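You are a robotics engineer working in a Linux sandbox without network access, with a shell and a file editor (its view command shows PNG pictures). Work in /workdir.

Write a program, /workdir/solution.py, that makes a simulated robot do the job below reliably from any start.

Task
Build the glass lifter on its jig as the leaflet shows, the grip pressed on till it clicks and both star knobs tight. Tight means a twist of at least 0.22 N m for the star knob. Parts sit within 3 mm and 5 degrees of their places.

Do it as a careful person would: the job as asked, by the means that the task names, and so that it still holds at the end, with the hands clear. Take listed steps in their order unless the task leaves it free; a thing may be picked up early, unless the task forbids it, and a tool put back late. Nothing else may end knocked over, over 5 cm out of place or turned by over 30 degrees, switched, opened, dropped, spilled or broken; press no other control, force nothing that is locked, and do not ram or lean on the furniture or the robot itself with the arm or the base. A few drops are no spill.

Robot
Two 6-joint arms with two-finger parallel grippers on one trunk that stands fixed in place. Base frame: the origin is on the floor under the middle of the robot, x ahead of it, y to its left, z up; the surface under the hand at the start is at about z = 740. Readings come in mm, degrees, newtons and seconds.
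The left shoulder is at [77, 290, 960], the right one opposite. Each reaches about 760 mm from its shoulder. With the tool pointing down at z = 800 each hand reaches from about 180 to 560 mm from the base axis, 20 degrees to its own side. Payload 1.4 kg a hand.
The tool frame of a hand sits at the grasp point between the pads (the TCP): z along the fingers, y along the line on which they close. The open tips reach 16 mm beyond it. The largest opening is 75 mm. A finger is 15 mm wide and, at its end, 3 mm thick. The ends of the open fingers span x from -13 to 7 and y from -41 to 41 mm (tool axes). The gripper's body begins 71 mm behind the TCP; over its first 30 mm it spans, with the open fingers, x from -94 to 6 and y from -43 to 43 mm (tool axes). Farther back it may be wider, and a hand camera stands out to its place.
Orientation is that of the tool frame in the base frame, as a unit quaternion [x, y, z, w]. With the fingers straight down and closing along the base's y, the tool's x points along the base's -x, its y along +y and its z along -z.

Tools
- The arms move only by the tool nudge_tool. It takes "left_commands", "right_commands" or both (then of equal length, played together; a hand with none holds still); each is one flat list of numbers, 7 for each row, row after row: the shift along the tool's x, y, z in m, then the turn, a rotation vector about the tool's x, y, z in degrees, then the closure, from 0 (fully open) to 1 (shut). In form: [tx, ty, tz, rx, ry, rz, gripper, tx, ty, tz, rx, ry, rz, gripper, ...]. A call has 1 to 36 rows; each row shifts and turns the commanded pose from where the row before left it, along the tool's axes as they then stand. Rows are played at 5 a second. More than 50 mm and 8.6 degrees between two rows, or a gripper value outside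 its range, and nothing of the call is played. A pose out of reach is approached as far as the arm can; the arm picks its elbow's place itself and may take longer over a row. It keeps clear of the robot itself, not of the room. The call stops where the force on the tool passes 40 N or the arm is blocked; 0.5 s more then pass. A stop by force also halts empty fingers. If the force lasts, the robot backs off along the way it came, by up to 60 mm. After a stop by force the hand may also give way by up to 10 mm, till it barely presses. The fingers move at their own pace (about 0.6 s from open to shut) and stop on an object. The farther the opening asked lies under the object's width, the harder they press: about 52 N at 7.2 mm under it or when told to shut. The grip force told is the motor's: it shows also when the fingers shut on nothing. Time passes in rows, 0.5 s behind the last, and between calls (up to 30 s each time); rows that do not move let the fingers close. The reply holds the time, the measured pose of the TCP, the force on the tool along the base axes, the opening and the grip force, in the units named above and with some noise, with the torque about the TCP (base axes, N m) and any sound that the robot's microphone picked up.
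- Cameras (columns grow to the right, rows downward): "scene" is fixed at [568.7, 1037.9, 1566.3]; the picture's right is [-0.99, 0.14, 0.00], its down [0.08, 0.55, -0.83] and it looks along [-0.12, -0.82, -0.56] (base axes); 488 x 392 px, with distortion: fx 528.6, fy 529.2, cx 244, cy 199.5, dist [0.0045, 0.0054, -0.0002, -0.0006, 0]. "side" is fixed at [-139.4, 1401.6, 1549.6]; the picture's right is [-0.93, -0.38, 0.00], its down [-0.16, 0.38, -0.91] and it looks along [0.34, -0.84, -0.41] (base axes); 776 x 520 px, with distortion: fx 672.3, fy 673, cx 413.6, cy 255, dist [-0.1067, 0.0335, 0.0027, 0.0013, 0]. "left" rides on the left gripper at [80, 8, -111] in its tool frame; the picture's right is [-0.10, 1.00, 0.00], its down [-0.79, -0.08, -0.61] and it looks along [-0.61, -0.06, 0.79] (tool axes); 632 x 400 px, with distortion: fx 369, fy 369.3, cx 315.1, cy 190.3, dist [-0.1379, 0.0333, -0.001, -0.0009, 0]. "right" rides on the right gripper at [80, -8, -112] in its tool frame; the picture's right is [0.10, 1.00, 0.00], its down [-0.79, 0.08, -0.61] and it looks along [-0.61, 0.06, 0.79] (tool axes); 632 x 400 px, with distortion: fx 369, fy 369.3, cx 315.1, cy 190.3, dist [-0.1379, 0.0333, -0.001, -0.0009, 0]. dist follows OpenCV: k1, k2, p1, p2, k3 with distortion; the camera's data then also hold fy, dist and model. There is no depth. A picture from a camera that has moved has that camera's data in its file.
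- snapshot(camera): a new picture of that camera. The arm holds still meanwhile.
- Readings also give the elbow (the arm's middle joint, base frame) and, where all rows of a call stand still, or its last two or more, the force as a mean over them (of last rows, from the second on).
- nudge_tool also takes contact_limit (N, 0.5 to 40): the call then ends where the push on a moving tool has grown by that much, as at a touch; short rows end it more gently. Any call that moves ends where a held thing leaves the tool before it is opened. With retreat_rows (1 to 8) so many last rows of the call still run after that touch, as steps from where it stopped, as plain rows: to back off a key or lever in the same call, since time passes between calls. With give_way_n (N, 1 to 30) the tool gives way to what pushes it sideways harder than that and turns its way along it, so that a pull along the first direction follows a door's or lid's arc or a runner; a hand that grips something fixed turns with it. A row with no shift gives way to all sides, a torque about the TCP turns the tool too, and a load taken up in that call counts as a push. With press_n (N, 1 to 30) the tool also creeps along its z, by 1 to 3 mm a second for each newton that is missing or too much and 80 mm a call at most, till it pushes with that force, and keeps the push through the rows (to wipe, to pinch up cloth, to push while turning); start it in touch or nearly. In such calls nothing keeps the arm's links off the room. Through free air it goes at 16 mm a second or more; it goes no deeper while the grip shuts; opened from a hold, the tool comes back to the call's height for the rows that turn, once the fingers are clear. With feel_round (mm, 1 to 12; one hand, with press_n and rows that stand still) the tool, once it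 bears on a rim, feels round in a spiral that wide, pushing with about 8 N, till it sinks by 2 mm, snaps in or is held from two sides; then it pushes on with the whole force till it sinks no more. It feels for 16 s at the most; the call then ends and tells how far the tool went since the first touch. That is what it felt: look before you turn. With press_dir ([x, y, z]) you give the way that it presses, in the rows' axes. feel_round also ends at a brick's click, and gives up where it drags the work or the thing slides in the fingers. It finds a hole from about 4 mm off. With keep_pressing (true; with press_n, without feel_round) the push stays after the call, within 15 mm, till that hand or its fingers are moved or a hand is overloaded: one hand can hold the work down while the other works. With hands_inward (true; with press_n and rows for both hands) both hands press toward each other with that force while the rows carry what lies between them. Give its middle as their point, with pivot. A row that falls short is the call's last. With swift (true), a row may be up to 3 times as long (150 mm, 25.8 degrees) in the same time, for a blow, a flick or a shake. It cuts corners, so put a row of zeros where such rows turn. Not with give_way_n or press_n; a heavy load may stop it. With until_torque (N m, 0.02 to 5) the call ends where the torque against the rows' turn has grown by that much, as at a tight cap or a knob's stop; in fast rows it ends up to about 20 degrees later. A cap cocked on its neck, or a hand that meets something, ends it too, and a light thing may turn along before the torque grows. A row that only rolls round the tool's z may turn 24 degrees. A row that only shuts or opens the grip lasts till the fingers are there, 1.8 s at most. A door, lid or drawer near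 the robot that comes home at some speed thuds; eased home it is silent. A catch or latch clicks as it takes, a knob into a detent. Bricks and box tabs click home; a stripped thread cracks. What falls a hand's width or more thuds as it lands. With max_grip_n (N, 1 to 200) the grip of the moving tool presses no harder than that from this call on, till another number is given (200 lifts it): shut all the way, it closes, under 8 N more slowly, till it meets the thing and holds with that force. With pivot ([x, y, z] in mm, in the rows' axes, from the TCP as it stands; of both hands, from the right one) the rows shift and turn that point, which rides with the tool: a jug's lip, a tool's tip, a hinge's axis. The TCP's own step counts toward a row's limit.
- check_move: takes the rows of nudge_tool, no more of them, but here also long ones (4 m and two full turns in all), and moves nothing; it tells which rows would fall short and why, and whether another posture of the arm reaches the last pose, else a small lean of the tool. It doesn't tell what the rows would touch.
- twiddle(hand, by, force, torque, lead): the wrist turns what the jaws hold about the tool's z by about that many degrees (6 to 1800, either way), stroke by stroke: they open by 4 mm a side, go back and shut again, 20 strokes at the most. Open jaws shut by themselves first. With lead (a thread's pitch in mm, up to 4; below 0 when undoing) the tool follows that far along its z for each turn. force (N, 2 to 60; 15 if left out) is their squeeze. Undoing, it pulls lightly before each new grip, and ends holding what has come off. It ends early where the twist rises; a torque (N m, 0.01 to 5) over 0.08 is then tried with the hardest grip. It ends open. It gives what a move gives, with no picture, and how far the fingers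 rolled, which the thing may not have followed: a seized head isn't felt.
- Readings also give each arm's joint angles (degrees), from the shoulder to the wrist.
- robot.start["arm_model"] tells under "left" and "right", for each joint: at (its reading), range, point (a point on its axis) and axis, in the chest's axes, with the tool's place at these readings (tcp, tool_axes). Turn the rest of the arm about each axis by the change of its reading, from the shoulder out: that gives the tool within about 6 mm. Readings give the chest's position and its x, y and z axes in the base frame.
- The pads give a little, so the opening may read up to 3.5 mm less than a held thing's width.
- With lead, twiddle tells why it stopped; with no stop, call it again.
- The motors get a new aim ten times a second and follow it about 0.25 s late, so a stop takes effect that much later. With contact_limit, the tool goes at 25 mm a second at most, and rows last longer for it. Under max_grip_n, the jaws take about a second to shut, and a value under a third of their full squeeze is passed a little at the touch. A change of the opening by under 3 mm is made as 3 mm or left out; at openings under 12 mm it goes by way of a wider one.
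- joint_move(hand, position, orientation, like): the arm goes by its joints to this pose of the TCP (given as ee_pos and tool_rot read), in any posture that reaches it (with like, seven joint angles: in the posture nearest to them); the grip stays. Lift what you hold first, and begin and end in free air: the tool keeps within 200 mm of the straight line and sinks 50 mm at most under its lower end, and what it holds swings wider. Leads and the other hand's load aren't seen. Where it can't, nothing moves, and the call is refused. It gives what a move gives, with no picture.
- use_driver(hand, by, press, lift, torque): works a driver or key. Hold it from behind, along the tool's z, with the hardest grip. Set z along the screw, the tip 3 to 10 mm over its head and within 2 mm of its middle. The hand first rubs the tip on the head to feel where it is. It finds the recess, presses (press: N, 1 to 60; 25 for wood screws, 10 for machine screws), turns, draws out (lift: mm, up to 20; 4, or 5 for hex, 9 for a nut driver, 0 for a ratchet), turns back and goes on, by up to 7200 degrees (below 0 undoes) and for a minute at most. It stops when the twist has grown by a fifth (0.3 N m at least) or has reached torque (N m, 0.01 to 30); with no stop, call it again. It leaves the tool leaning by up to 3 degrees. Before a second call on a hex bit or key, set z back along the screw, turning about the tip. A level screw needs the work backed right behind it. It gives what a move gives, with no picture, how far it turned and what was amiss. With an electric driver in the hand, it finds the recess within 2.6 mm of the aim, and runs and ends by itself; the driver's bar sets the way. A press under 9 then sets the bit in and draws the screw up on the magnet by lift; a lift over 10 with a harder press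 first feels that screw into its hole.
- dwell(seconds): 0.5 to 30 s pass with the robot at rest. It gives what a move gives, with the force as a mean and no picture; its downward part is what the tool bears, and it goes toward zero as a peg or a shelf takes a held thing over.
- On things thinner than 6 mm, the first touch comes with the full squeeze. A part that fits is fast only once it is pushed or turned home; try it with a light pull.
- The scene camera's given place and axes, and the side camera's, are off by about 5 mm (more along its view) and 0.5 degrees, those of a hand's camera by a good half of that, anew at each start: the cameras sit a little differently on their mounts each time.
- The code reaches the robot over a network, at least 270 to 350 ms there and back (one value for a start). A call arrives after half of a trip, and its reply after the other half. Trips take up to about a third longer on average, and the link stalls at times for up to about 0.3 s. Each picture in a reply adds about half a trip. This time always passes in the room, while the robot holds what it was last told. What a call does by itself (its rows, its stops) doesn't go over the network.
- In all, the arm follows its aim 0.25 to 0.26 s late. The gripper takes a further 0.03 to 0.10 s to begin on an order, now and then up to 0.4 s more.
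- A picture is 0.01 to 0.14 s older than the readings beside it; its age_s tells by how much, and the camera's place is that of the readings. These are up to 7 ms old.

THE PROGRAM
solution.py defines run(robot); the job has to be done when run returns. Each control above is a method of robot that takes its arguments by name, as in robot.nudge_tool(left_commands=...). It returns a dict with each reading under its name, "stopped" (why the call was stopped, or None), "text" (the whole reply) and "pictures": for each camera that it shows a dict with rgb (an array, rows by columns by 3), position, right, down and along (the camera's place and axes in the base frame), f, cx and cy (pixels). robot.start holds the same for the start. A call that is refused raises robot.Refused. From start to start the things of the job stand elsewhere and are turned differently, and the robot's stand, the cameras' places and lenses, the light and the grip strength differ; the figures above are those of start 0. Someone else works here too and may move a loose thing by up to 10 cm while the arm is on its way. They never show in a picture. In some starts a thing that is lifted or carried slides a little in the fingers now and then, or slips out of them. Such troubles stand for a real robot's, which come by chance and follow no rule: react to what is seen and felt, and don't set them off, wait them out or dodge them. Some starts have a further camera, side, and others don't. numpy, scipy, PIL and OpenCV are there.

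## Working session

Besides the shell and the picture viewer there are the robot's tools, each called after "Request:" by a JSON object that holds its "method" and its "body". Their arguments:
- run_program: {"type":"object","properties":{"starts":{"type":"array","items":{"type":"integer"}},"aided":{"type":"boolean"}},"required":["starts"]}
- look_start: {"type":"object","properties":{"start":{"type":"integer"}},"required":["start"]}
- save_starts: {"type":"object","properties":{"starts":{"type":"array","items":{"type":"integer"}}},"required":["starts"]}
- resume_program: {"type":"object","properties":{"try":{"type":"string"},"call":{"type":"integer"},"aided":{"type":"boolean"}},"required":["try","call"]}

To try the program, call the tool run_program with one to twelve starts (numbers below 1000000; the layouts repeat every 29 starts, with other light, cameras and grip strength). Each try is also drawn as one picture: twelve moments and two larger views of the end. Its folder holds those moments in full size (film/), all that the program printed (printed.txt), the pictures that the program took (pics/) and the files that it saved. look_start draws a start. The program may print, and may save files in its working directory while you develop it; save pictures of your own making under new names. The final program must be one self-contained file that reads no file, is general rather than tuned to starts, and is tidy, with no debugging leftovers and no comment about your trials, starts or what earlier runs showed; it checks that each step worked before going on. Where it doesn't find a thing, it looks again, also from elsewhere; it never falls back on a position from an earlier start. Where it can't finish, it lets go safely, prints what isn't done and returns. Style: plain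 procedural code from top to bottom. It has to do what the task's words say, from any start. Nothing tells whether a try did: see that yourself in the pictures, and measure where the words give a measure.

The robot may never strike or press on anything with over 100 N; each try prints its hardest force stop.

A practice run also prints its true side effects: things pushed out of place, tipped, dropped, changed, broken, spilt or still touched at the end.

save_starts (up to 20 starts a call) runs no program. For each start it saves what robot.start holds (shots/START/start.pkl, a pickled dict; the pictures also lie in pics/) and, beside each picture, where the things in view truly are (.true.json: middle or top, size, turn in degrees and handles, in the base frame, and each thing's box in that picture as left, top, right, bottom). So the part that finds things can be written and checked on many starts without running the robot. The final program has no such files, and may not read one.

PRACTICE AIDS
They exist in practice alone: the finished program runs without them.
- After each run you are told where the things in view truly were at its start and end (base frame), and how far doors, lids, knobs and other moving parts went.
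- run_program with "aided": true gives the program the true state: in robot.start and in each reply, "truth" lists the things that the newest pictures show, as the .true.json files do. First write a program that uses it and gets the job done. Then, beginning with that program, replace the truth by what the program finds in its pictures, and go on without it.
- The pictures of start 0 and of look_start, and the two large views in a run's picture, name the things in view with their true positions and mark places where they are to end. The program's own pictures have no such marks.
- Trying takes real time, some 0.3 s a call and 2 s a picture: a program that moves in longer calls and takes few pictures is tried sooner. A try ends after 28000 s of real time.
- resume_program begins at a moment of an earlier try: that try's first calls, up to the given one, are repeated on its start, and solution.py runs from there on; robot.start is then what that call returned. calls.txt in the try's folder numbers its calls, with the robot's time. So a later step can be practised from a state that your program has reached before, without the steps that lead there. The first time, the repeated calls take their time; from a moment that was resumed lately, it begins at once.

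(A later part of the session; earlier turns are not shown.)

```bash
cd /workdir && cat src/60_plan.py src/70_look.py
```

```text
# ------------------------------------------------------------------ planning

ROUND = range(0, 360, 15)
# pinch: height of the pinched faces' middle; tips: lowest height of the finger tips; turns of the hand on the
# part; offsets along it; squeeze in N; slant: how far the hand's pitch may be from the best one for one point of cost
GRASP = dict(pad=dict(pinch=17, tips=9, width=12.0, turns=(0, 90, 180, 270), offsets=(0,), squeeze=200, slant=22),
             spring=dict(pinch=7.5, tips=2.5, width=24.9, turns=ROUND, offsets=(0,), squeeze=20, slant=22),
             body=dict(pinch=39.6, tips=26, width=21.7, turns=(0, 180), offsets=(0, -20, 20), squeeze=200, slant=15),
             grip=dict(pinch=7.5, tips=2, width=29.0, turns=(0, 180), offsets=(0, -18, 18, -38), squeeze=30, slant=15),
             knob=dict(pinch=12.6, tips=4, width=41.0, turns=ROUND, offsets=(0,), squeeze=200, slant=15))
GRASP.update({'grip tipped': dict(GRASP['grip'], pinch=23, tips=16, width=13.7, offsets=(0, -18, 18), squeeze=20),
              'knob tipped': dict(GRASP['knob'], pinch=26, tips=21, width=18.0, turns=(0, 180), squeeze=30),
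              'grip flipped': dict(GRASP['grip'], pinch=7, offsets=(-38,), squeeze=200, slant=8, pitch=40),
              'knob flipped': dict(GRASP['knob'], pinch=6.5, tips=2, slant=8, pitch=40)})
DEPTH = dict(pad=36, spring=11, body=22, grip=11, knob=14)
WEIGHT_OF = dict(pad=0.6, spring=0.0, body=2.0, grip=0.2, knob=0.2)
RAKE_TIPS = dict(pad=10, spring=4, body=36, grip=4, knob=5)
PITCHES = (0, 8, 16, 23, 29, 35, 40, 44, 48, -10, -20, -30)
GAP, NARROW_GAP = 16.0, 7.0
SHELF = 140.0


def hand_points(h, width):
    """Points on the outside of the gripper, its camera and the wrist, in the tool frame."""
    z = np.array([16, 11, 6, 0, -7, -14, -24, -36, -51, -68])
    back, thick = np.interp(-z, [-16, 14, 51, 68], [-9, -28, -53, -80]), np.interp(-z, [-16, 14, 51], [2, 6.5, 23])
    fingers = [(x, f * (width / 2 + y), level) for level, b, t in zip(z, back, thick)
               for x in (7.5, b / 2 + 3.75, b) for y in (0, t) for f in (1, -1)]
    wide = max(43, width / 2 + 23)
    body = itertools.product(np.linspace(-94, 7, 5), np.linspace(-wide, wide, 5), (-69, -101))
    camera = itertools.product((35, 64, 96), 8 * SIDE[h] + np.array([-18, 0, 18]), (-94, -130))
    wrist = [circle(45, level, -44, 8) for level in (-140, -190, -240)]
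    return np.vstack([fingers, list(body), list(camera), *wrist])


def map_at(cells, X):
    index = np.clip(((X[:, :2] - CORNER) / CELL).round().astype(int), 0, np.array(cells.shape) - 1)
    return cells[index[:, 0], index[:, 1]]


def gap_to_things(X, ignore, least):
    """The least distance of points from the jig and the parts, if that is under a given one."""
    for thing in [*STATE['things'], dict(kind='jig', pose=raised(STATE['jig'], 1 - LEVEL_DOUBT))]:
        if any(thing is other for other in ignore):
            continue
        shape, Y = SHAPE[thing['kind']], apply(inv(thing['pose']), X)
        for corners, planes in zip(shape['corners'], shape['planes']):
            near = Y[((Y > corners.min(0) - least) & (Y < corners.max(0) + least)).all(1)]
            if len(near):
                least = min(least, (near @ planes[:, :3].T + planes[:, 3]).max(1).min())
        if least < 0:
            break
    return least


def clearance(X, ignore=()):
    """The least distance of points from the room, the jig and the parts."""
    return gap_to_things(X, ignore, min(25.0, (X[:, 2] - map_at(STATE['room'], X)).min()))


def grasp_pose(kind, turn, pitch, offset):
    """The tool's pose on a part."""
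    g = GRASP[kind]
    depth = (g['pinch'] - g['tips'] - 8 * abs(np.sin(np.radians(pitch)))) / np.cos(np.radians(pitch))
    return frame(rz(turn)) @ pointing([offset, 0, g['pinch']], 0, pitch) @ shift([1, 0, depth - 16])


def off_shelf(h, q):
    """How far the hand stays in front of the robot's own shelf."""
    corners = [(96, -20, -130), (96, 20, -130), (96, -20, -94), (96, 20, -94), (-94, -45, -70), (-94, 45, -70),
               (7, -60, -70), (7, 60, -70)]
    return apply(forward(h, q), corners)[:, 0].min() - SHELF


def strain(h, poses):
    """The cost of the worst of some tool poses: high near the joints' limits, infinite out of reach."""
    worst = 0.0
    for T in poses:
        q = joints_for(h, T)
        if q is None or off_shelf(h, q) < 0:
            return np.inf
        margin = np.minimum(q - LOW, HIGH - q) / [20, 20, 25, 8, 30, 20]
        worst = max(worst, 1.5 * (np.clip(1 - margin, 0, 1) ** 2).sum() + (q[5] / 170) ** 2 + (q[0] / 70) ** 2)
    return worst


def pose_cost(h, T, hover, width, ignore):
    """The cost of working at a tool pose that is reached from a hover pose."""
    cost = strain(h, (T, hover))
    if cost < np.inf:
        points = hand_points(h, width)
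        free = clearance(np.vstack([apply(between(T, hover, s), points) for s in (0, 0.2, 0.5, 1)]), ignore)
        aside = clearance(apply(shift([0, 0, 7]) @ T, points), ignore)
        cost += np.inf if free < 1 else max(0, 9 - aside) / 3
    return cost


def backed_off(T, mm):
    return T @ shift([0, 0, -mm])


def raised(T, mm):
    return shift([0, 0, mm]) @ T


def on_table(T):
    """A part's pose for planning: a far stretched arm can see it lower than the table."""
    return raised(T, max(0.0, TABLE - T[2, 3]))


def tried_before(h, thing, T):
    """The cost of going for a part in much the same way as has come to nothing more than once."""
    alike = [hand == h and apart(T, U) < 30 and np.trace(T[:3, :3].T @ U[:3, :3]) > 2.8 for hand, U in thing.get('tried', ())]
    return 2.5 * max(0, sum(alike) - 1)


def hold_costs(h, thing, pose, taking):
    """The cost of each way to hold a part at a pose, by turn, pitch and offset."""
    kind, pose = thing['kind'], on_table(pose) if taking else pose
    g = GRASP[kind]
    costs = np.zeros((len(g['turns']), len(PITCHES), len(g['offsets'])))
    for index in np.ndindex(costs.shape):
        T = pose @ grasp_pose(kind, g['turns'][index[0]], PITCHES[index[1]], g['offsets'][index[2]])
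        costs[index] = pose_cost(h, T, backed_off(T, 55) if taking else raised(T, 55), g['width'] + GAP, [thing])
        if taking and costs[index] == np.inf:
            costs[index] = 4 + pose_cost(h, T, backed_off(T, 55), g['width'] + NARROW_GAP, [thing])
        if 'stray' in kind and costs[index] < np.inf and clearance(apply(T, hand_points(h, g['width'] - 9)), [thing]) < 1:
            costs[index] = np.inf
        costs[index] += tried_before(h, thing, T)
    return costs


def best_move(thing, goal, exact, taking=None):
    """The cheapest way to move a part to a goal, if any, in one go: cost, hand and grasp. exact: it must be level there."""
    kind, best = thing['kind'], (np.inf, None, None)
    g = GRASP[kind]
    for h in HANDS:
        take = hold_costs(h, thing, thing['pose'], True) if taking is None else taking[h]
        if take.min() == np.inf:
            continue
        put = np.zeros_like(take) if goal is None else hold_costs(h, thing, goal, False)
        slant = (np.array(PITCHES)[:, None] - g.get('pitch', 0)) / (g['slant'] if exact else 30)
        awkward = slant ** 2 + (np.array(g['offsets']) / 25) ** 2
        costs = take + awkward + (put if kind == 'pad' else put.min(0))
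        turn, pitch, offset = np.unravel_index(costs.argmin(), costs.shape)
        if costs.min() < best[0]:
            best = costs.min(), h, grasp_pose(kind, g['turns'][turn], PITCHES[pitch], g['offsets'][offset])
    return best


def elbow_room(thing):
    """For each cell, how far the bare table around it is free of all but this part; below 0 where it is not free."""
    free = STATE['bare'] * (STATE['room'] <= TABLE)
    for other in [*STATE['things'], dict(kind='jig', pose=STATE['jig'])]:
        if other is not thing:
            free = free * (1 - footprint(other['kind'], other['pose'], free.shape, CORNER))
    free = np.pad(free.astype(np.uint8), 1)
    return (cv2.distanceTransform(free, cv2.DIST_L2, 5) - cv2.distanceTransform(1 - free, cv2.DIST_L2, 5))[1:-1, 1:-1] * CELL


def free_spots(thing, goal):
    """Places on the bare table where a part can be set down on its way to a goal, the handiest first."""
    size = np.linalg.norm(load_points(thing['kind'])[:, :2], axis=1).max()
    width = elbow_room(thing)
    reach = [[np.linalg.norm(GRID - shoulder(h)[:2], axis=2) if np.linalg.norm(T[:2, 3] - shoulder(h)[:2]) < 680 else 9e3
              + 0 * width for h in HANDS] for T in (thing['pose'], goal)]
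    cost = sum((np.abs(np.array(pair) - 390).min(0) / 90) ** 2 for pair in reach)
    cost = cost + np.linalg.norm(GRID - goal[:2, 3], axis=2) / 400 + np.clip(size + 50 - width, 0, None) / 20
    cost[(width < size + 14) | (GRID[..., 0] < 250)] = np.inf
    spots = []
    while len(spots) < 4 and cost.min() < np.inf:
        spots.append(GRID[np.unravel_index(cost.argmin(), cost.shape)])
        cost[np.linalg.norm(GRID - spots[-1], axis=2) < 70] = np.inf
    return spots


def plan_move(thing, goal):
    """Plans a part's way to the jig: cost, hand, grasp, and a pose on the table if it has to be regripped there."""
    taking = {h: hold_costs(h, thing, thing['pose'], True) for h in HANDS}
    best = (*best_move(thing, goal, True, taking), None)
    if best[0] > 4.5 and min(costs.min() for costs in taking.values()) < np.inf:
        turns = dict(pad=(0, 90, 180, 270), grip=(0, 45, 90, 135), body=(0,)).get(thing['kind'], (0,))
        for place, turn in itertools.product(free_spots(thing, goal), turns):
            stop = frame(goal[:3, :3] @ rz(turn), [*place, TABLE])
            cost, h, grasp = best_move(thing, stop, False, taking)
            if cost + 2 < best[0]:
                start, thing['pose'] = thing['pose'], stop
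                cost += 2 + best_move(thing, goal, True)[0]
                thing['pose'] = start
                best = min(best, (cost, h, grasp, stop), key=lambda plan: plan[0])
    return best


def hook_point(thing, R, pull, aside):
    """Where, from a part's middle, fingers that are turned as R meet it when they come along a line beside that middle."""
    X, across = SHAPE[thing['kind']]['edges'][:, POINT] @ thing['pose'][:3, :3].T, np.cross(UP, pull)
    X = X[(X[:, 2] > RAKE_TIPS[family(thing['kind'])]) & (np.abs(X @ across - aside) < 9)]
    if not len(X):
        return np.zeros(3)
    first = X[(X[:, 2] * (R[:, 2] @ pull) / R[2, 2] - X @ pull).argmax()]
    return first + (aside - first @ across) * across


def rake_pose(thing, R, pull, aside):
    """Where shut fingers, turned as R, go down behind a part to draw it along."""
    hook, tips = hook_point(thing, R, pull, aside), RAKE_TIPS[family(thing['kind'])]
    corners = np.array([[-9, 0, 16], [7, 0, 16]]) @ R.T
    lowest = corners[:, 2].min()
    rise = max(0.0, (hook[2] - tips - corners[:, 2].mean() + lowest) / -R[2, 2])
    touch = R @ [-1 - 0.3 * rise, 0, 16 - rise]
    return frame(R, thing['pose'][:3, 3] + (hook - touch) * [1, 1, 0] - 12 * pull + (tips - lowest) * UP)


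def drawn_along(thing, R, pull, aside, length):
    """The poses of a part, one for every 10 mm that it is drawn. Hooked beside its middle, a grip swings round."""
    T, hook, turn, poses = thing['pose'], hook_point(thing, R, pull, aside) * [1, 1, 0], 0.0, []
    for gone in np.arange(0, length + 1, 10):
        lever = rz(turn) @ hook
        poses.append(frame(rz(turn) @ T[:3, :3], T[:3, 3] + hook + gone * pull - lever))
        turn += np.degrees(10 * np.cross(lever, pull)[2] / (30 ** 2 + lever @ lever)) * (aside != 0)
    return poses


def reach_needed(h, kind, T):
    """How far out a hand must go to get behind a part; within easy reach, no less is counted."""
    out = T[:2, 3] - shoulder(h)[:2]
    return max(485, np.linalg.norm(out) + 25 * abs(T[:2, 0] @ unit(out)) * (family(kind) == 'grip'))


def plan_rake(thing):
    """Plans how to draw a part nearer or into the open: cost, hand, turn of the tool, way, line and length of the pull."""
    thing['pose'] = on_table(thing['pose'])
    kind, pose, best = thing['kind'], thing['pose'], (np.inf, None, None, None, None, None)
    free, points = elbow_room(thing), load_points(kind)
    for h, lean, roll, bearing in itertools.product(HANDS, (0, 20, 30, 38, 45, 51, 56, 61), range(-105, 106, 15), (-20, 0, 20)):
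        out = (pose[:3, 3] - shoulder(h)) * [1, 1, 0]
        R = rz(np.degrees(np.arctan2(out[1], out[0])) + bearing) @ ry(-lean) @ rz(roll) @ FLIP
        inward = unit(R[:, 1] * [1, 1, 0]) * (-1 if R[:, 1] @ out > 0 else 1)
        if strain(h, [frame(R, pose[:3, 3] + 16 * (UP - R[:, 2]))]) == np.inf:
            continue
        for swerve, aside in itertools.product((0, -12, 12) if lean else (0, 180), (0, -22, 22) if family(kind) == 'grip' else (0,)):
            pull = rz(swerve) @ inward
            slant = np.degrees(np.arcsin(min(1, abs(pose[:3, 0] @ pull)))) * (family(kind) in ('grip', 'body'))
            start = rake_pose(thing, R, pull, aside)
            if 38 < slant < (91 if aside else 78) or strain(h, [start]) == np.inf:
                continue
            poses = drawn_along(thing, R, pull, aside, 40 if aside else 160)
            gaps = np.array([map_at(free, apply(T, points)).min() for T in poses])
            needed = np.array([reach_needed(h, kind, T) for T in poses])
            worth = (needed[0] - needed) / 12 - np.arange(len(poses)) / 10 - np.clip(30 - gaps, 0, None) / 6
            worth = np.where(np.minimum.accumulate(gaps) >= min(gaps[0] - 2, 12), worth - worth[0], 0)
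            length = 10.0 * worth.argmax()
            cost = (lean / 40) ** 2 + (wrap(swerve, 180) / 10) ** 2 + (min(slant, 30) / 18) ** 2 - worth.max()
            cost += tried_before(h, thing, start)
            if length and cost < best[0]:
                cost += max(pose_cost(h, T, raised(T, 35), 0, [thing])
                            for T in (shift(s * pull) @ start for s in np.linspace(0, length + 8, 4)))
                best = min(best, (cost, h, R, pull, aside, length), key=lambda plan: plan[0])
    return best


def route(h, goal, width):
    """A joint path to a tool pose that keeps the hand and its load clear, and as low as that allows."""
    arm = ARM[h]
    start, end = arm['q'], joints_for(h, goal, 4)
    if end is None:
        raise Failed('a pose is out of reach')
    points, ignore = np.vstack([hand_points(h, width), hand_points(h, arm['width'])]), []
    if arm['held']:
        points, ignore = np.vstack([points, apply(arm['in hand'], load_points(arm['held']['kind']))]), [arm['held']]
    tried = []
    for lift, tuck in itertools.product((0, 4, 8, 14, 22, 32), (0, 1)):
        up = np.array([0, -lift * (1 + tuck), lift * tuck * 1.2, lift * (1 - 0.2 * tuck), 0, 0])
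        stops = [start, *(np.clip(q + up, np.minimum(LOW, q), np.maximum(HIGH, q)) for q in (start, end)), end]
        legs = [np.linspace(a, b, 2 + int(np.abs(b - a).max() / 3))[1:] for a, b in zip(stops, stops[1:])]
        path = np.vstack(legs)
        free = [min(clearance(apply(true_chain(h, q)[2], points), ignore), off_shelf(h, q) + 16) for q in (start, *path)]
        tried.append((min(free) - min(16, free[0], free[-1]), path))
        if tried[-1][0] > -1.5:
            break
    spare, path = max(tried, key=lambda option: option[0])
    log(h, 'route', len(tried), spare)  #D
    if spare < -12:
        raise Failed('there is no clear way for the %s hand' % h)
    return path


# ------------------------------------------------------------------ looking around

PARK = {h: pointing([240, 490 * SIDE[h], 950], 40 * SIDE[h]) for h in HANDS}
# place of the tool, its yaw and its pitch
SURVEY = dict(left=[((360, 270, 960), 85, 0), ((370, 430, 955), -90, 0), ((400, 260, 980), 5, 10),
                    ((370, 150, 955), -90, 0), ((400, 90, 950), -25, 12), ((380, 200, 950), -50, 0)],
              right=[((340, -380, 960), -85, 0), ((360, -510, 955), 72, 0), ((400, -360, 980), -10, 10),
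                     ((370, -230, 955), 90, 0), ((400, -170, 950), 25, 12), ((380, -280, 950), 50, 0)])


def travel(h, goal, width=None):
    """Takes a hand to a pose by a clear way; the other hand makes room first."""
    arm = ARM[h]
    if goal is not PARK[h]:
        park(OTHER[h])
    arm['parked'] = goal is PARK[h]
    width = arm['asked'] if width is None else width
    return follow(h, route(h, goal, width), 16 if arm['held'] else 28, width)


def park(h):
    if not ARM[h]['parked']:
        travel(h, PARK[h])


def sweep(h, views, aside=(0, 0, 0)):
    """Takes pictures from high above everything on the table, the last one with open fingers."""
    pictures = []
    for view in views:
        q = joints_for(h, shift(aside) @ pointing(*view), 8)
        if q is not None:
            follow(h, [q], 28, OPEN if view is views[-1] else 0.0)
            pictures.append(snapshot(h))
    follow(h, [joints_for(h, PARK[h], 8)], 28, 0.0)
    return pictures


def first_look():
    """Looks over the table with both hands and finds how their cameras sit."""
    pictures = [develop(h, STATE['robot'].start['pictures'][h]) for h in HANDS]
    for h in HANDS:
        follow(h, [joints_for(h, PARK[h], 8)], 28)
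    for h in HANDS:
        pictures += sweep(h, SURVEY[h])
        fit_mount(h, [p for p in pictures if p['hand'] == h])
        ARM[h].update(parked=True, lens=pictures[-2])
    return pictures


def shown_from(p, camera, places):
    X = apply(inv(camera), places)
    return in_view(p, X, project(p, X), p['mask']) * np.clip((640 - np.linalg.norm(X, axis=1)) / 240, 0, 1)


def look_around(places, wanted, views):
    """Yields pictures, each from where a hand's camera shows most of the wanted places not shown before."""
    places, options = np.c_[places, np.full(len(places), TABLE)], []
    for h, bearing, reach, turn, pitch in itertools.product(HANDS, range(-60, 61, 15), (260, 340, 420),
                                                            range(-105, 106, 35), (0, 15)):
        T = pointing(shoulder(h) + rz(bearing) @ [reach, 0, -35], bearing + turn, pitch)
        if strain(h, [T]) < 3 and abs(T[1, 3]) < 560 and clearance(apply(T, hand_points(h, 0))) > 20:
            options.append((h, T, shown_from(ARM[h]['lens'], T @ ARM[h]['mount'], places)))
    for _ in range(views):
        h, T, shown = options.pop(int(np.argmax([option[2] @ wanted for option in options])))
        wanted = wanted * (1 - 0.85 * shown)
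        travel(h, T, 0.0)
        yield snapshot(h)


def look_for(thing, likely, views):
    """Yields pictures taken in search of a part, first around some likely places, each with its best match or None."""
    places = GRID[5::10, 5::10].reshape(-1, 2)
    off = np.linalg.norm(places[:, None] - np.array(likely)[None, :, :2], axis=2).min(1)
    inside = (STATE['room'][5::10, 5::10].ravel() <= TABLE) & (places[:, 0] < 800) & (np.abs(places[:, 1] + 100) < 620)
    for p in look_around(places, inside * (0.004 + np.exp(-(off / 110) ** 4)), views):
        m = spot(p, thing, None, 0.0)
        show('search', p, m)  #D
        m and log('spotted', m['kind'], m['pose'][:3, 3], lean_of(m['pose']), m['score'], m['merit'])  #D
        yield p, m


def examine(thing, place):
    """Looks at a place from four sides. Gives whether a small part shows there, and if so notes its bulk."""
    options, taken, pictures = [], [], []
    others, around = surroundings(thing, place), place + circle(15, 8, n=8)
    for h, turn, pitch, side in itertools.product(HANDS, range(0, 360, 20), (-25, 0, 20), (-80, 80)):
        T = pointing([*place[:2], TABLE + 25], turn, pitch) @ shift([45, side, -130])
        if strain(h, [T]) < 3 and clearance(apply(T, hand_points(h, 0)), [thing]) > 20:
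            eye = apply(T, ARM[h]['mount'][:3, 3])
            options.append((h, T, unit(eye - place), crossings(others, around, eye)[0].mean() + strain(h, [T]) / 15))
    while options and len(pictures) < 4:
        spread = [min((np.linalg.norm(o[2] - way) for way in taken), default=o[2][2]) - o[3] for o in options]
        h, T, way, _ = options.pop(int(np.argmax(spread)))
        travel(h, T, 0.0)
        p = snapshot(h)
        p['camera'] = STATE['jig'] @ inv(locate_work(h, p)) @ camera_pose(p)
        show('examine', p)  #D
        taken.append(way)
        pictures.append(p)
    points = carve(pictures, thing, place) if len(pictures) > 1 else None
    log('examined', place, np.round(taken, 1).tolist(), points is not None)  #D
    if points is not None:
        note_bulk(thing, points, pictures)
    return points is not None


def search(thing, likely):
    """Finds a part that is not where it was. A small one that does not lie plainly in the open is examined closely."""
    kind, found, examined = family(thing['kind']), [], []
    for p, m in look_for(thing, likely, 12):
        found += [m] if m else []
        if m and (m['merit'] > (0.7 if kind in AREA else 0.45) or any(apart(m['pose'], o['pose']) < 8 for o in found[:-1])):
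            break
        for place in blobs(p, thing)[:2] if kind in AREA and not m else ():
            if all(np.linalg.norm(place - other) > 40 for other in examined):
                examined.append(place)
                if examine(thing, place):
                    return
    if not found:
        raise Failed('a %s cannot be found' % kind)
    m = max(found, key=lambda tried: tried['merit'])
    if m['merit'] < 0.7:
        found += [again for _, again in look_for(thing, [m['pose'][:3, 3]], 2) if again]
        m = max(found, key=lambda tried: tried['merit'])
    thing.update(kind=m['kind'], pose=m['pose'])


def survey():
    """Finds the jig and the parts, calibrates the arms and maps the room."""
    pictures, further = first_look(), [(-45, 0), (20, -70), (0, 70)]
    while not find_jig(pictures):
        if not further:
            raise Failed('the jig cannot be found')
        ahead, outward = further.pop(0)
        for h in HANDS:
            pictures += sweep(h, SURVEY[h][3:], (ahead, outward * SIDE[h], 0))
    missing = []
    for kind, count in COUNT.items():
        found = take_stock(pictures, kind)[:count]
        STATE['things'] += found
        missing += [dict(kind=kind)] * (count - len(found))
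    map_room(pictures)
    unseen = GRID[(STATE['bare'] == 0) & (GRID[..., 0] > STATE['jig'][0, 3] - 180)][::200]
    for thing in map(dict, missing):
        search(thing, unseen)
        STATE['things'].append(thing)
```

```bash
cd /workdir && cat src/80_handle.py src/55_fallen.py src/90_run.py
```

```text
# ------------------------------------------------------------------ taking and setting down

def nearest_turn(kind, T, like):
    """Of a part's equivalent poses, the one that is turned most like another pose."""
    turn = yaw_of(inv(T) @ like)
    return T @ frame(rz(turn - wrap(turn, SYMMETRY[kind]) if SYMMETRY[kind] else turn))


def look_at(h, thing, likely):
    """Brings a loose part's pose up to date. False if it lies on another side, or the hand had to leave to find it."""
    p = snapshot(h)
    if 'stray' in thing['kind']:
        thing['pose'] = locate_work(h, p) @ thing['by jig']
        return True
    m = recheck(p, thing)
    show('look_' + thing['kind'], p, m)  #D
    if m is None:
        search(thing, [likely[:3, 3]])
        return False
    same = m['kind'] == thing['kind']
    thing.update(kind=m['kind'], pose=nearest_turn(m['kind'], m['pose'], likely))
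    log(h, 'look', thing['kind'], untwist(inv(likely) @ thing['pose']), m['score'], m['count'])  #D
    return same


def look_again(h, thing):
    """Finds a part after the fingers have touched it."""
    if 'stray' in thing['kind']:
        search(thing, [thing['pose'][:3, 3]])
    else:
        look_at(h, thing, thing['pose'])


def take(h, thing, grasp):
    """Picks a part up. False if it lay elsewhere or did not come along; its pose is then up to date."""
    arm, kind = ARM[h], thing['kind']
    g = GRASP[kind]
    planned = on_table(thing['pose'])
    goal = planned @ grasp
    thing.setdefault('tried', []).append((h, goal))
    low, opening = max(24, TOP[kind] - g['tips'] + 8), g['width'] + GAP
    if pose_cost(h, goal, backed_off(goal, 55), opening, [thing]) == np.inf:
        opening = g['width'] + NARROW_GAP
    for back in (low + 40, low):
        if back > low:
            travel(h, backed_off(goal, back), opening)
        else:
            go_straight(h, backed_off(goal, back), 10)
        if not look_at(h, thing, planned):
            return False
        grip_on = thing['pose'] @ frame(rz(yaw_of(inv(thing['pose']) @ planned))) if len(g['turns']) > 4 else thing['pose']
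        goal = grip_on @ grasp
        if apart(goal, planned @ grasp) > 12 or abs(yaw_of(inv(planned) @ grip_on)) > 8 or joints_for(h, goal, 3) is None:
            return False
    go_straight(h, goal, 5)
    settle(h, goal, [0, 0, 10], (1.0, 1.0, 2.0, 2.0), 5)
    before = tool_pose(h)
    width = set_fingers(h, 0.0, 7, max_grip_n=g['squeeze'])
    log(h, 'closed', width, 'error', untwist(inv(goal) @ before), 'after', untwist(inv(goal) @ tool_pose(h)))  #D
    if (width < 6 if 'stray' in kind else abs(width - g['width'] + 1) > 4.5):
        let_go(h, opening, backed_off(goal, low + 40))
        look_again(h, thing)
        return False
    if not on_jig(thing['pose']) and lean_of(thing['pose']) < 3:
        thing['home'] = thing['pose']
    in_hand = inv(before) @ thing['pose']
    in_hand[1, 3] -= apply(in_hand, [*grasp[:2, 3], g['pinch']])[1]
    arm.update({'held': thing, 'in hand': in_hand, 'first in hand': in_hand, 'hold width': width, 'hold score': None,
                'weight': WEIGHT_OF[family(kind)], 'trail': [before[:3, 3]]})
    go_straight(h, raised(tool_pose(h), 58 if on_jig(thing['pose']) else 28), 6)
    if kind not in LYING:
        check_hold(h, snapshot(h))
    return True


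def rake(thing, plan):
    """Draws a part over the table with shut fingers, and finds where it came to lie."""
    _, h, R, pull, aside, length = plan
    log('rake', thing['kind'], plan[0], h, 180 - lean_of(R), pull, aside, length)  #D
    planned = thing['pose']
    thing.setdefault('tried', []).append((h, rake_pose(thing, R, pull, aside)))
    travel(h, raised(rake_pose(thing, R, pull, aside), 35), 0.0)
    if not look_at(h, thing, planned):
        return
    start = rake_pose(thing, R, pull, aside)
    end = shift((length + 8) * pull) @ start
    if apart(thing['pose'], planned) > 15 or any(joints_for(h, T, 3) is None for T in (start, end)):
        return
    go_straight(h, raised(start, 14), 6)
    go_straight(h, start, 3)
    settle(h, start, [0, 0, 16], (2.0, 1.2, 4.0, 4.0), 4)
    go_straight(h, end, 6)
    show('raked', snapshot(h))  #D
    go_straight(h, shift(35 * UP - 8 * pull) @ end, 6)
    thing['pose'] = drawn_along(thing, R, pull, aside, length)[-1]
    look_again(h, thing)


def let_go(h, width, away):
    """Opens the fingers and leaves straight."""
    ARM[h].update(held=None, weight=0.0, press=0.0)
    play(h, [neutral(h, ARM[h]['q'])] * 5, [width] * 5, max_grip_n=200)
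    go_straight(h, away, 7)


def fit_held(h, p):
    """Fits the held part in the hand's own picture. It can slide along the pads and swing between them."""
    arm = ARM[h]
    kind, in_hand = arm['held']['kind'], arm['in hand']
    shape, to_camera = SHAPE[kind], inv(arm['mount'])

    def fit_near(pose, spread, start=None):
        to_part = adjoint(inv(pose) @ shift([0, 0, 10]))
        prior = np.linalg.inv(to_part @ np.diag(np.square(spread)) @ to_part.T)
        if kind == 'spring':
            ray = np.r_[unit(inv(to_camera @ pose)[:3, 3]), 0, 0, 0]
            prior += 30 * np.outer(ray, ray) + np.diag([0, 0, 0, 1, 1, 1e4])
        return fit(p, to_camera @ pose, shape, prior, start, (9, 5, 3, 2.5) if spread[0] > 1 else (3, 2.5))

    spread = [3, 1, 4, 1, 1.5, 1] if kind == 'spring' else [4, 1, 4, 2, 6, 3]
    m, before = fit_near(in_hand, spread), arm['hold score']
    if before:
        same = fit_near(in_hand, [0.2, 0.2, 0.2, 0.2, 0.3, 0.2])
        m = same if same['score'] > max(m['score'], before) - 0.14 else m
    enough, margin = min(0.72, (before or 0.85) - 0.2), 0.1
    for swing, sunk in itertools.product((0, -8, 8, -16, 16, -30, 30, -45, 45, -60, 60), (0, 0.35, 0.7)):
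        if m['score'] > (enough if abs(swing) < 20 else 0.55):
            break
        pose = frame(ry(swing), [0, 0, 10]) @ shift([0, 0, -10]) @ in_hand @ shift([0, 0, -sunk * DEPTH[family(kind)]])
        start = slide(p, to_camera @ pose, shape, 36, 3)[0]
        if kind == 'knob':
            start = spin(p, start, shape, TURNS[kind])
        tried = fit_near(pose, spread, start)
        if tried['score'] > m['score'] + margin:
            m, margin = tried, 0.0
    return m


def check_hold(h, p):
    """Measures how the part sits in the hand."""
    arm = ARM[h]
    m = fit_held(h, p)
    log(h, 'held', arm['held']['kind'], arm['width'], untwist(arm['mount'] @ m['T'] @ inv(arm['in hand'])), m['score'], m['count'])  #D
    STATE['last held'] = m  #D
    show('held', p, m)  #D
    arm['trail'].append(tool_pose(h)[:3, 3])
    if m['score'] < 0.45:
        raise Slipped(h)
    arm.update({'in hand': arm['mount'] @ m['T'], 'hold score': m['score']})
    if np.abs(untwist(inv(arm['first in hand']) @ arm['in hand']) / [9, 9, 0.55 * DEPTH[arm['held']['kind']], 14, 14, 90]).max() > 1:
        raise Slipped(h)


def best_turn(h, goal):
    """The turn of the held part, among those that fit its place, at which the hand sets it down most easily."""
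    arm = ARM[h]
    thing = arm['held']
    g = GRASP[thing['kind']]
    turns = [frame(rz(a)) for a in (g['turns'] if thing['kind'] != 'pad' else (0,))]
    poses = [goal @ turn @ inv(arm['in hand']) for turn in turns]
    costs = [min(pose_cost(h, raised(T, 3), raised(T, 55), g['width'] + 10, [thing]), 20 + strain(h, [T])) for T in poses]
    log(h, 'best turn', min(costs))  #D
    return turns[int(np.argmin(costs))]


def release(h):
    """Lets the held part go where it stands. The hand leaves upward, or backward if the part is to topple."""
    arm = ARM[h]
    thing, T = arm['held'], tool_pose(h)
    thing.update(kind=family(thing['kind']), pose=T @ arm['in hand'] @ LYING.get(thing['kind'], np.eye(4)),
                 tumbled=thing['kind'] in LYING)
    let_go(h, min(OPEN, arm['hold width'] + 13), raised(T, 58) if lean_of(thing['pose']) < 15 else backed_off(T, 58))


def set_down(h, goal):
    """Sets the held part down on the table, at a pose of the tool, and looks how it lies."""
    thing = ARM[h]['held']
    travel(h, raised(goal, 28))
    go_straight(h, goal, 4)
    bear(h, 3.0)
    show('down', snapshot(h))  #D
    release(h)
    T = thing['pose']
    thing['pose'] = frame(rz(yaw_of(rotm(unit(np.cross(T[:3, 2], UP)) * lean_of(T)) @ T[:3, :3])), [*T[:2, 3], TABLE])
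    look_at(h, thing, thing['pose'])


def lay_aside(h):
    """Sets the held part down on a free place on the table, as nearly upright as the hand can turn it without one
    finger coming to lie under it."""
    arm = ARM[h]
    thing, in_hand = arm['held'], arm['in hand']
    now = thing['pose'] = tool_pose(h) @ in_hand
    up = (in_hand @ LYING.get(thing['kind'], np.eye(4)))[:3, 2]
    axis, full = unit(np.cross(up, UP) + [0, 1e-6, 0]), np.degrees(np.arccos(np.clip(-up[2], -1, 1)))
    load, hand = apply(in_hand, load_points(thing['kind'])), hand_points(h, arm['width'] + 13)
    home, options = thing.get('home', now), []
    places = [*free_spots(thing, now), home[:2, 3], now[:2, 3]]
    for tilt in {min(full, tilt) for tilt in (0, 15, 28, 40, 46, 52, 58, 66, 74, 82)}:
        R = FLIP @ rotm(-tilt * axis)
        if abs(R[2, 1]) > 0.85:
            continue
        drop = max(0.0, (load @ R[2]).min() - (hand @ R[2]).min() + 1)
        middle = [*(R @ (load.min(0) + load.max(0)) / 2)[:2], (load @ R[2]).min() - drop]
        for place, turn in itertools.product(places, range(0, 360, 30)):
            T = frame(rz(turn + yaw_of(home) - yaw_of(R @ in_hand[:3, :3])), [*place, TABLE]) @ frame(R, -np.array(middle))
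            cost = min(pose_cost(h, raised(T, 3), raised(T, 55), arm['width'] + 13, [thing]), 40 + strain(h, [T]))
            if cost < np.inf:
                crowded = 30 - gap_to_things(apply(T, load), [thing], 30)
                options.append((cost + (full - tilt) / 4 + drop / 2 + crowded / 6 + 20 * (crowded > 29), T, full - tilt, drop))
    if not options:
        raise Failed('there is no place for a %s' % family(thing['kind']))
    log(h, 'lay aside', thing['kind'], full, [round(float(v), 1) for v in np.array(min(options, key=lambda option: option[0]), object)[[0, 2, 3]]])  #D
    set_down(h, min(options, key=lambda option: option[0])[1])


# ------------------------------------------------------------------ finding a part again

# the turns to try for each way in which a part can lie, from the turn that its colours suggest
WAYS = {'grip tipped': (0, 180), 'grip flipped': (0,), 'knob tipped': range(0, 360, 20), 'knob flipped': (0,)}
LEANS = [lean * rz(way)[:, 0] for lean in (9, 18) for way in range(0, 360, 60)]
FLAT, ANYHOW = (0.8, 0.7), (3.0, 3.0)


def on_jig(T):
    x, y, _ = np.abs(apply(inv(STATE['jig']), T[:3, 3]))
    return x < 195 and y < 60


def floor_under(T):
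    return JIG_TOP if on_jig(T) else TABLE


def neighbours(p, thing, T=None):
    """The other parts around a part, with their poses in a picture, for what they hide."""
    camera, T = inv(camera_pose(p)), thing['pose'] if T is None else T
    return [(camera @ other['pose'], SHAPE[other['kind']]) for other in STATE['things']
            if other is not thing and apart(other['pose'], T) < 280]


def faces_wrongly(p, m):
    """Whether a grip's match takes its open side for its back, or the reverse: only the back is evenly bright."""
    T = m['T'] @ LYING.get(m['kind'], np.eye(4))
    facing = unit(inv(T)[:3, 3])[2]
    x, y = np.meshgrid(np.arange(-42.0, 43, 2), np.arange(-10.0, 11))
    X = apply(T, np.dstack([x, y, 0 * x + GRIP_TOP * (facing > 0)]))
    u = project(p, X)
    seen = in_view(p, X, u, p['mask']).all(0)
    if seen.sum() < 6 or abs(facing) < 0.35:
        return False
    return (np.ptp(np.log(np.median(sample(p['image'], u).mean(2)[:, seen], 1) + 4)) > 0.3) == (facing > 0)


def likeness(p, m, others):
    """How well a match's outline encloses the part's colour, where no other part shows."""
    pieces, own = SHAPE[m['kind']]['corners'], ground_and(p, LOOKS[family(m['kind'])][0])[0]
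    inside, free = cover(p, m['T'], pieces, 0) > 0, p['mask'] == 0
    around = (cover(p, m['T'], pieces, int(6 * p['f'] / max(m['T'][2, 3], 100)) + 2) > 0) & ~inside
    for pose, shape in others:
        around &= cover(p, pose, shape['corners'], 2) == 0
    return own[inside & free].sum() / ((inside & free).sum() + 20) - own[around & free].sum() / ((around & free).sum() + 20)


def judge(p, thing, kind, T, level, search=9.0):
    """Fits a loose part that lies in a given way, and rates the match: above 0.3 is good."""
    others = neighbours(p, thing, T)
    m = match_part(p, kind, T, level, search, TURNS.get(kind, ()), None, others)
    if kind == 'pad':
        kept = match_part(p, kind, T, level, search, np.arange(-40, 41, 4), None, others)
        m = m if tab_count(m) > max(0, tab_count(kept) + 3) else kept
    if m['count'] < 20 or (level is not FLAT and gap_to_things(apply(m['pose'], load_points(kind)), [thing], 8) > 6):
        return dict(m, score=0.0, colour=0.0, merit=0.0)
    if family(kind) == 'grip' and faces_wrongly(p, m):
        m['score'] *= 0.65
    m['colour'] = np.clip(0.25 + likeness(p, m, others), 0, 1.2)
    doubts = (kind in LYING) + 1.5 * (kind == 'knob flipped') + (level is not FLAT) + 3 * (kind == 'pad' and tab_count(m) < 2)
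    return dict(m, merit=evidence(m) * 0.87 ** doubts)


def resting(kind, R, floor, eye, middle):
    """The pose of a part that is turned as R and rests on a floor, with its middle in line with a point from the eye."""
    points = load_points(kind) @ R.T
    centre = (points.min(0) + points.max(0)) / 2
    height = floor + centre[2] - points[:, 2].min()
    return frame(R, eye + (middle - eye) * (height - eye[2]) / (middle[2] - eye[2]) - centre)


def ways_to_lie(kind, T, eye):
    """Where a part seems to stand upright, a small one may also lie on its side or back, and a big one may lean."""
    R, floor, middle = T[:3, :3], T[2, 3], apply(T, [0, 0, LOOKS[kind][1]])
    yield kind, T, FLAT
    for other, turns in WAYS.items():
        for turn in turns if family(other) == kind else ():
            yield other, resting(other, R @ rz(turn), floor, eye, middle), FLAT
    for lean in [] if kind in AREA else [np.zeros(3), *LEANS]:
        leaning = resting(kind, R @ rotm(lean), floor + PAD_THICK * (not lean.any()), eye, middle)
        yield kind, shift([*(T[:2, 3] - leaning[:2, 3]), 0]) @ leaning, ANYHOW


def spot(p, thing, near, radius):
    """The best match of a loose part in a picture, or None. A small part must lie in the open, or in its own place."""
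    kind, eye, best = family(thing['kind']), camera_pose(p)[:3, 3], dict(merit=0.0)
    known = [t['pose'] for t in STATE['things'] if t is not thing and family(t['kind']) == kind]
    if 'bound for' in thing:
        m = judge(p, thing, kind, thing['bound for'], ANYHOW, 5.0)
        best = m if m['score'] > 0.7 and m['share'] > 0.5 and apart(m['pose'], thing['bound for']) < 9 else best
    for floor in (TABLE,) if kind in AREA else (TABLE, JIG_TOP):
        for T, _ in candidates(p, kind, floor, near, radius, 3, 0.25):
            if floor_under(T) != floor or any(apart(T, other) < 18 for other in known):
                continue
            for lying, pose, level in ways_to_lie(kind, T, eye):
                if level is not FLAT and gap_to_things(apply(pose, load_points(lying)), [thing], 20) > 15:
                    continue
                m = judge(p, thing, lying, pose, level)
                if m['merit'] <= best['merit'] or any(apart(m['pose'], other) < 18 for other in known):
                    continue
                if kind not in AREA or gap_to_things(apply(m['pose'], load_points(lying)), [thing], 3) > 1:
                    best = m
                    if m['score'] > 0.92 and m['merit'] > 0.75 and lying == kind and level is FLAT:
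                        return m
    return best if best['merit'] > (0.45 if kind in AREA else 0.3) else None


def recheck(p, thing):
    """Fits a loose part where it should lie, or else nearby. Gives the match or None."""
    kind, T, level, tumbled = thing['kind'], thing['pose'], ANYHOW, thing.pop('tumbled', False)
    if lean_of(T) < 3.5 and (abs(T[2, 3] - floor_under(T)) < 4.5 or gap_to_things(apply(T, load_points(kind)), [thing], 8) > 6):
        T, level = frame(rz(yaw_of(T)), [*T[:2, 3], floor_under(T)]), FLAT
    m, ray = judge(p, thing, kind, T, level), unit(T[:3, 3] - camera_pose(p)[:3, 3])
    for enough, tries in ((0.85, ((-6, 0), (6, 0), (0, 0), (0, -12), (0, 12))), (0.62, ((-13, 0), (13, 0), (20, 0)))):
        if m['score'] < enough or m['count'] < 25:
            others = [judge(p, thing, kind, shift(depth * ray) @ T @ frame(rz(turn)), level, 5.0)
                      for depth, turn in tries if abs(depth) < 10 or kind != 'spring']
            m = max([m, *others], key=lambda tried: tried['merit'])
    if tumbled or m['score'] < 0.8 or m['count'] < 25 or kind not in COUNT:
        log('recheck poor', kind, m['score'], m['count'], m['merit'])  #D
        anew = spot(p, thing, T[:3, 3], 130)
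        good = m['count'] >= 25 and m['score'] > (0.62 if tumbled or m['colour'] < 0.8 else 0.48)
        m = m if good and (anew is None or anew['merit'] < m['merit'] + 0.08) else anew
    return m
def begin(robot):
    """Sets up the state from the first readings."""
    STATE.clear()
    STATE.update(robot=robot, sightings=[], things=[], heard='')
    for h in HANDS:
        raw = robot.start['pictures'][h]
        tool = frame(Rotation.from_quat(robot.start[h + '_tool_rot']).as_matrix(), robot.start[h + '_ee_pos'])
        axes = Rotation.from_matrix(np.array([raw['right'], raw['down'], raw['along']]).T).as_matrix()
        mount = inv(tool) @ frame(axes, raw['position'])
        ARM[h] = {'errors': ARM_MEAN, 'mount': mount, 'stated mount': mount, 'asked': OPEN, 'weight': 0.0,
                  'drag': np.array([BIAS - FRICTION, BIAS + FRICTION]), 'breakaway': np.array([BREAKAWAY] * 2),
                  'press': 0.0, 'along': 0.0, 'held': None, 'parked': False}
    note(robot.start)
    for h in HANDS:
        anchor(h)


def build():
    """Follows the leaflet step by step."""
    survey()
    checkpoint('survey')  #D
    gather()
    checkpoint('gather')  #D
    for kind, count in COUNT.items():
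        for number in range(count):
            thing = mount(kind)
            checkpoint('%s%d' % (kind, number))  #D
            if kind == 'grip':
                press_home(thing)
                checkpoint('clicked')  #D
                if not STATE.get('screw', True): return  #D
            if kind == 'knob':
                screw_down(thing)
                checkpoint('tight%d' % number)  #D
    for knob in mounted('knob'):
        if knob is not thing:
            screw_down(knob)


def clear_hands():
    """Sets down whatever is still held and takes both hands away from the work."""
    for h in HANDS:
        try:
            if ARM[h]['held']:
                recover(h)
            park(h)
        except (Failed, STATE['robot'].Refused) as reason:
            print('The %s hand stays where it is: %s.' % (h, reason))


def run(robot):
    begin(robot)
    try:
        build()
        print('The glass lifter is built: the grip has clicked and both knobs are tight.')
    except (Failed, robot.Refused) as reason:
        left_over = ', '.join(family(t['kind']) for t in loose())
        print('Not finished: %s. Not mounted: %s.' % (reason, left_over or 'none of the parts found'))
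    if 'room' in STATE:
        clear_hands()
```

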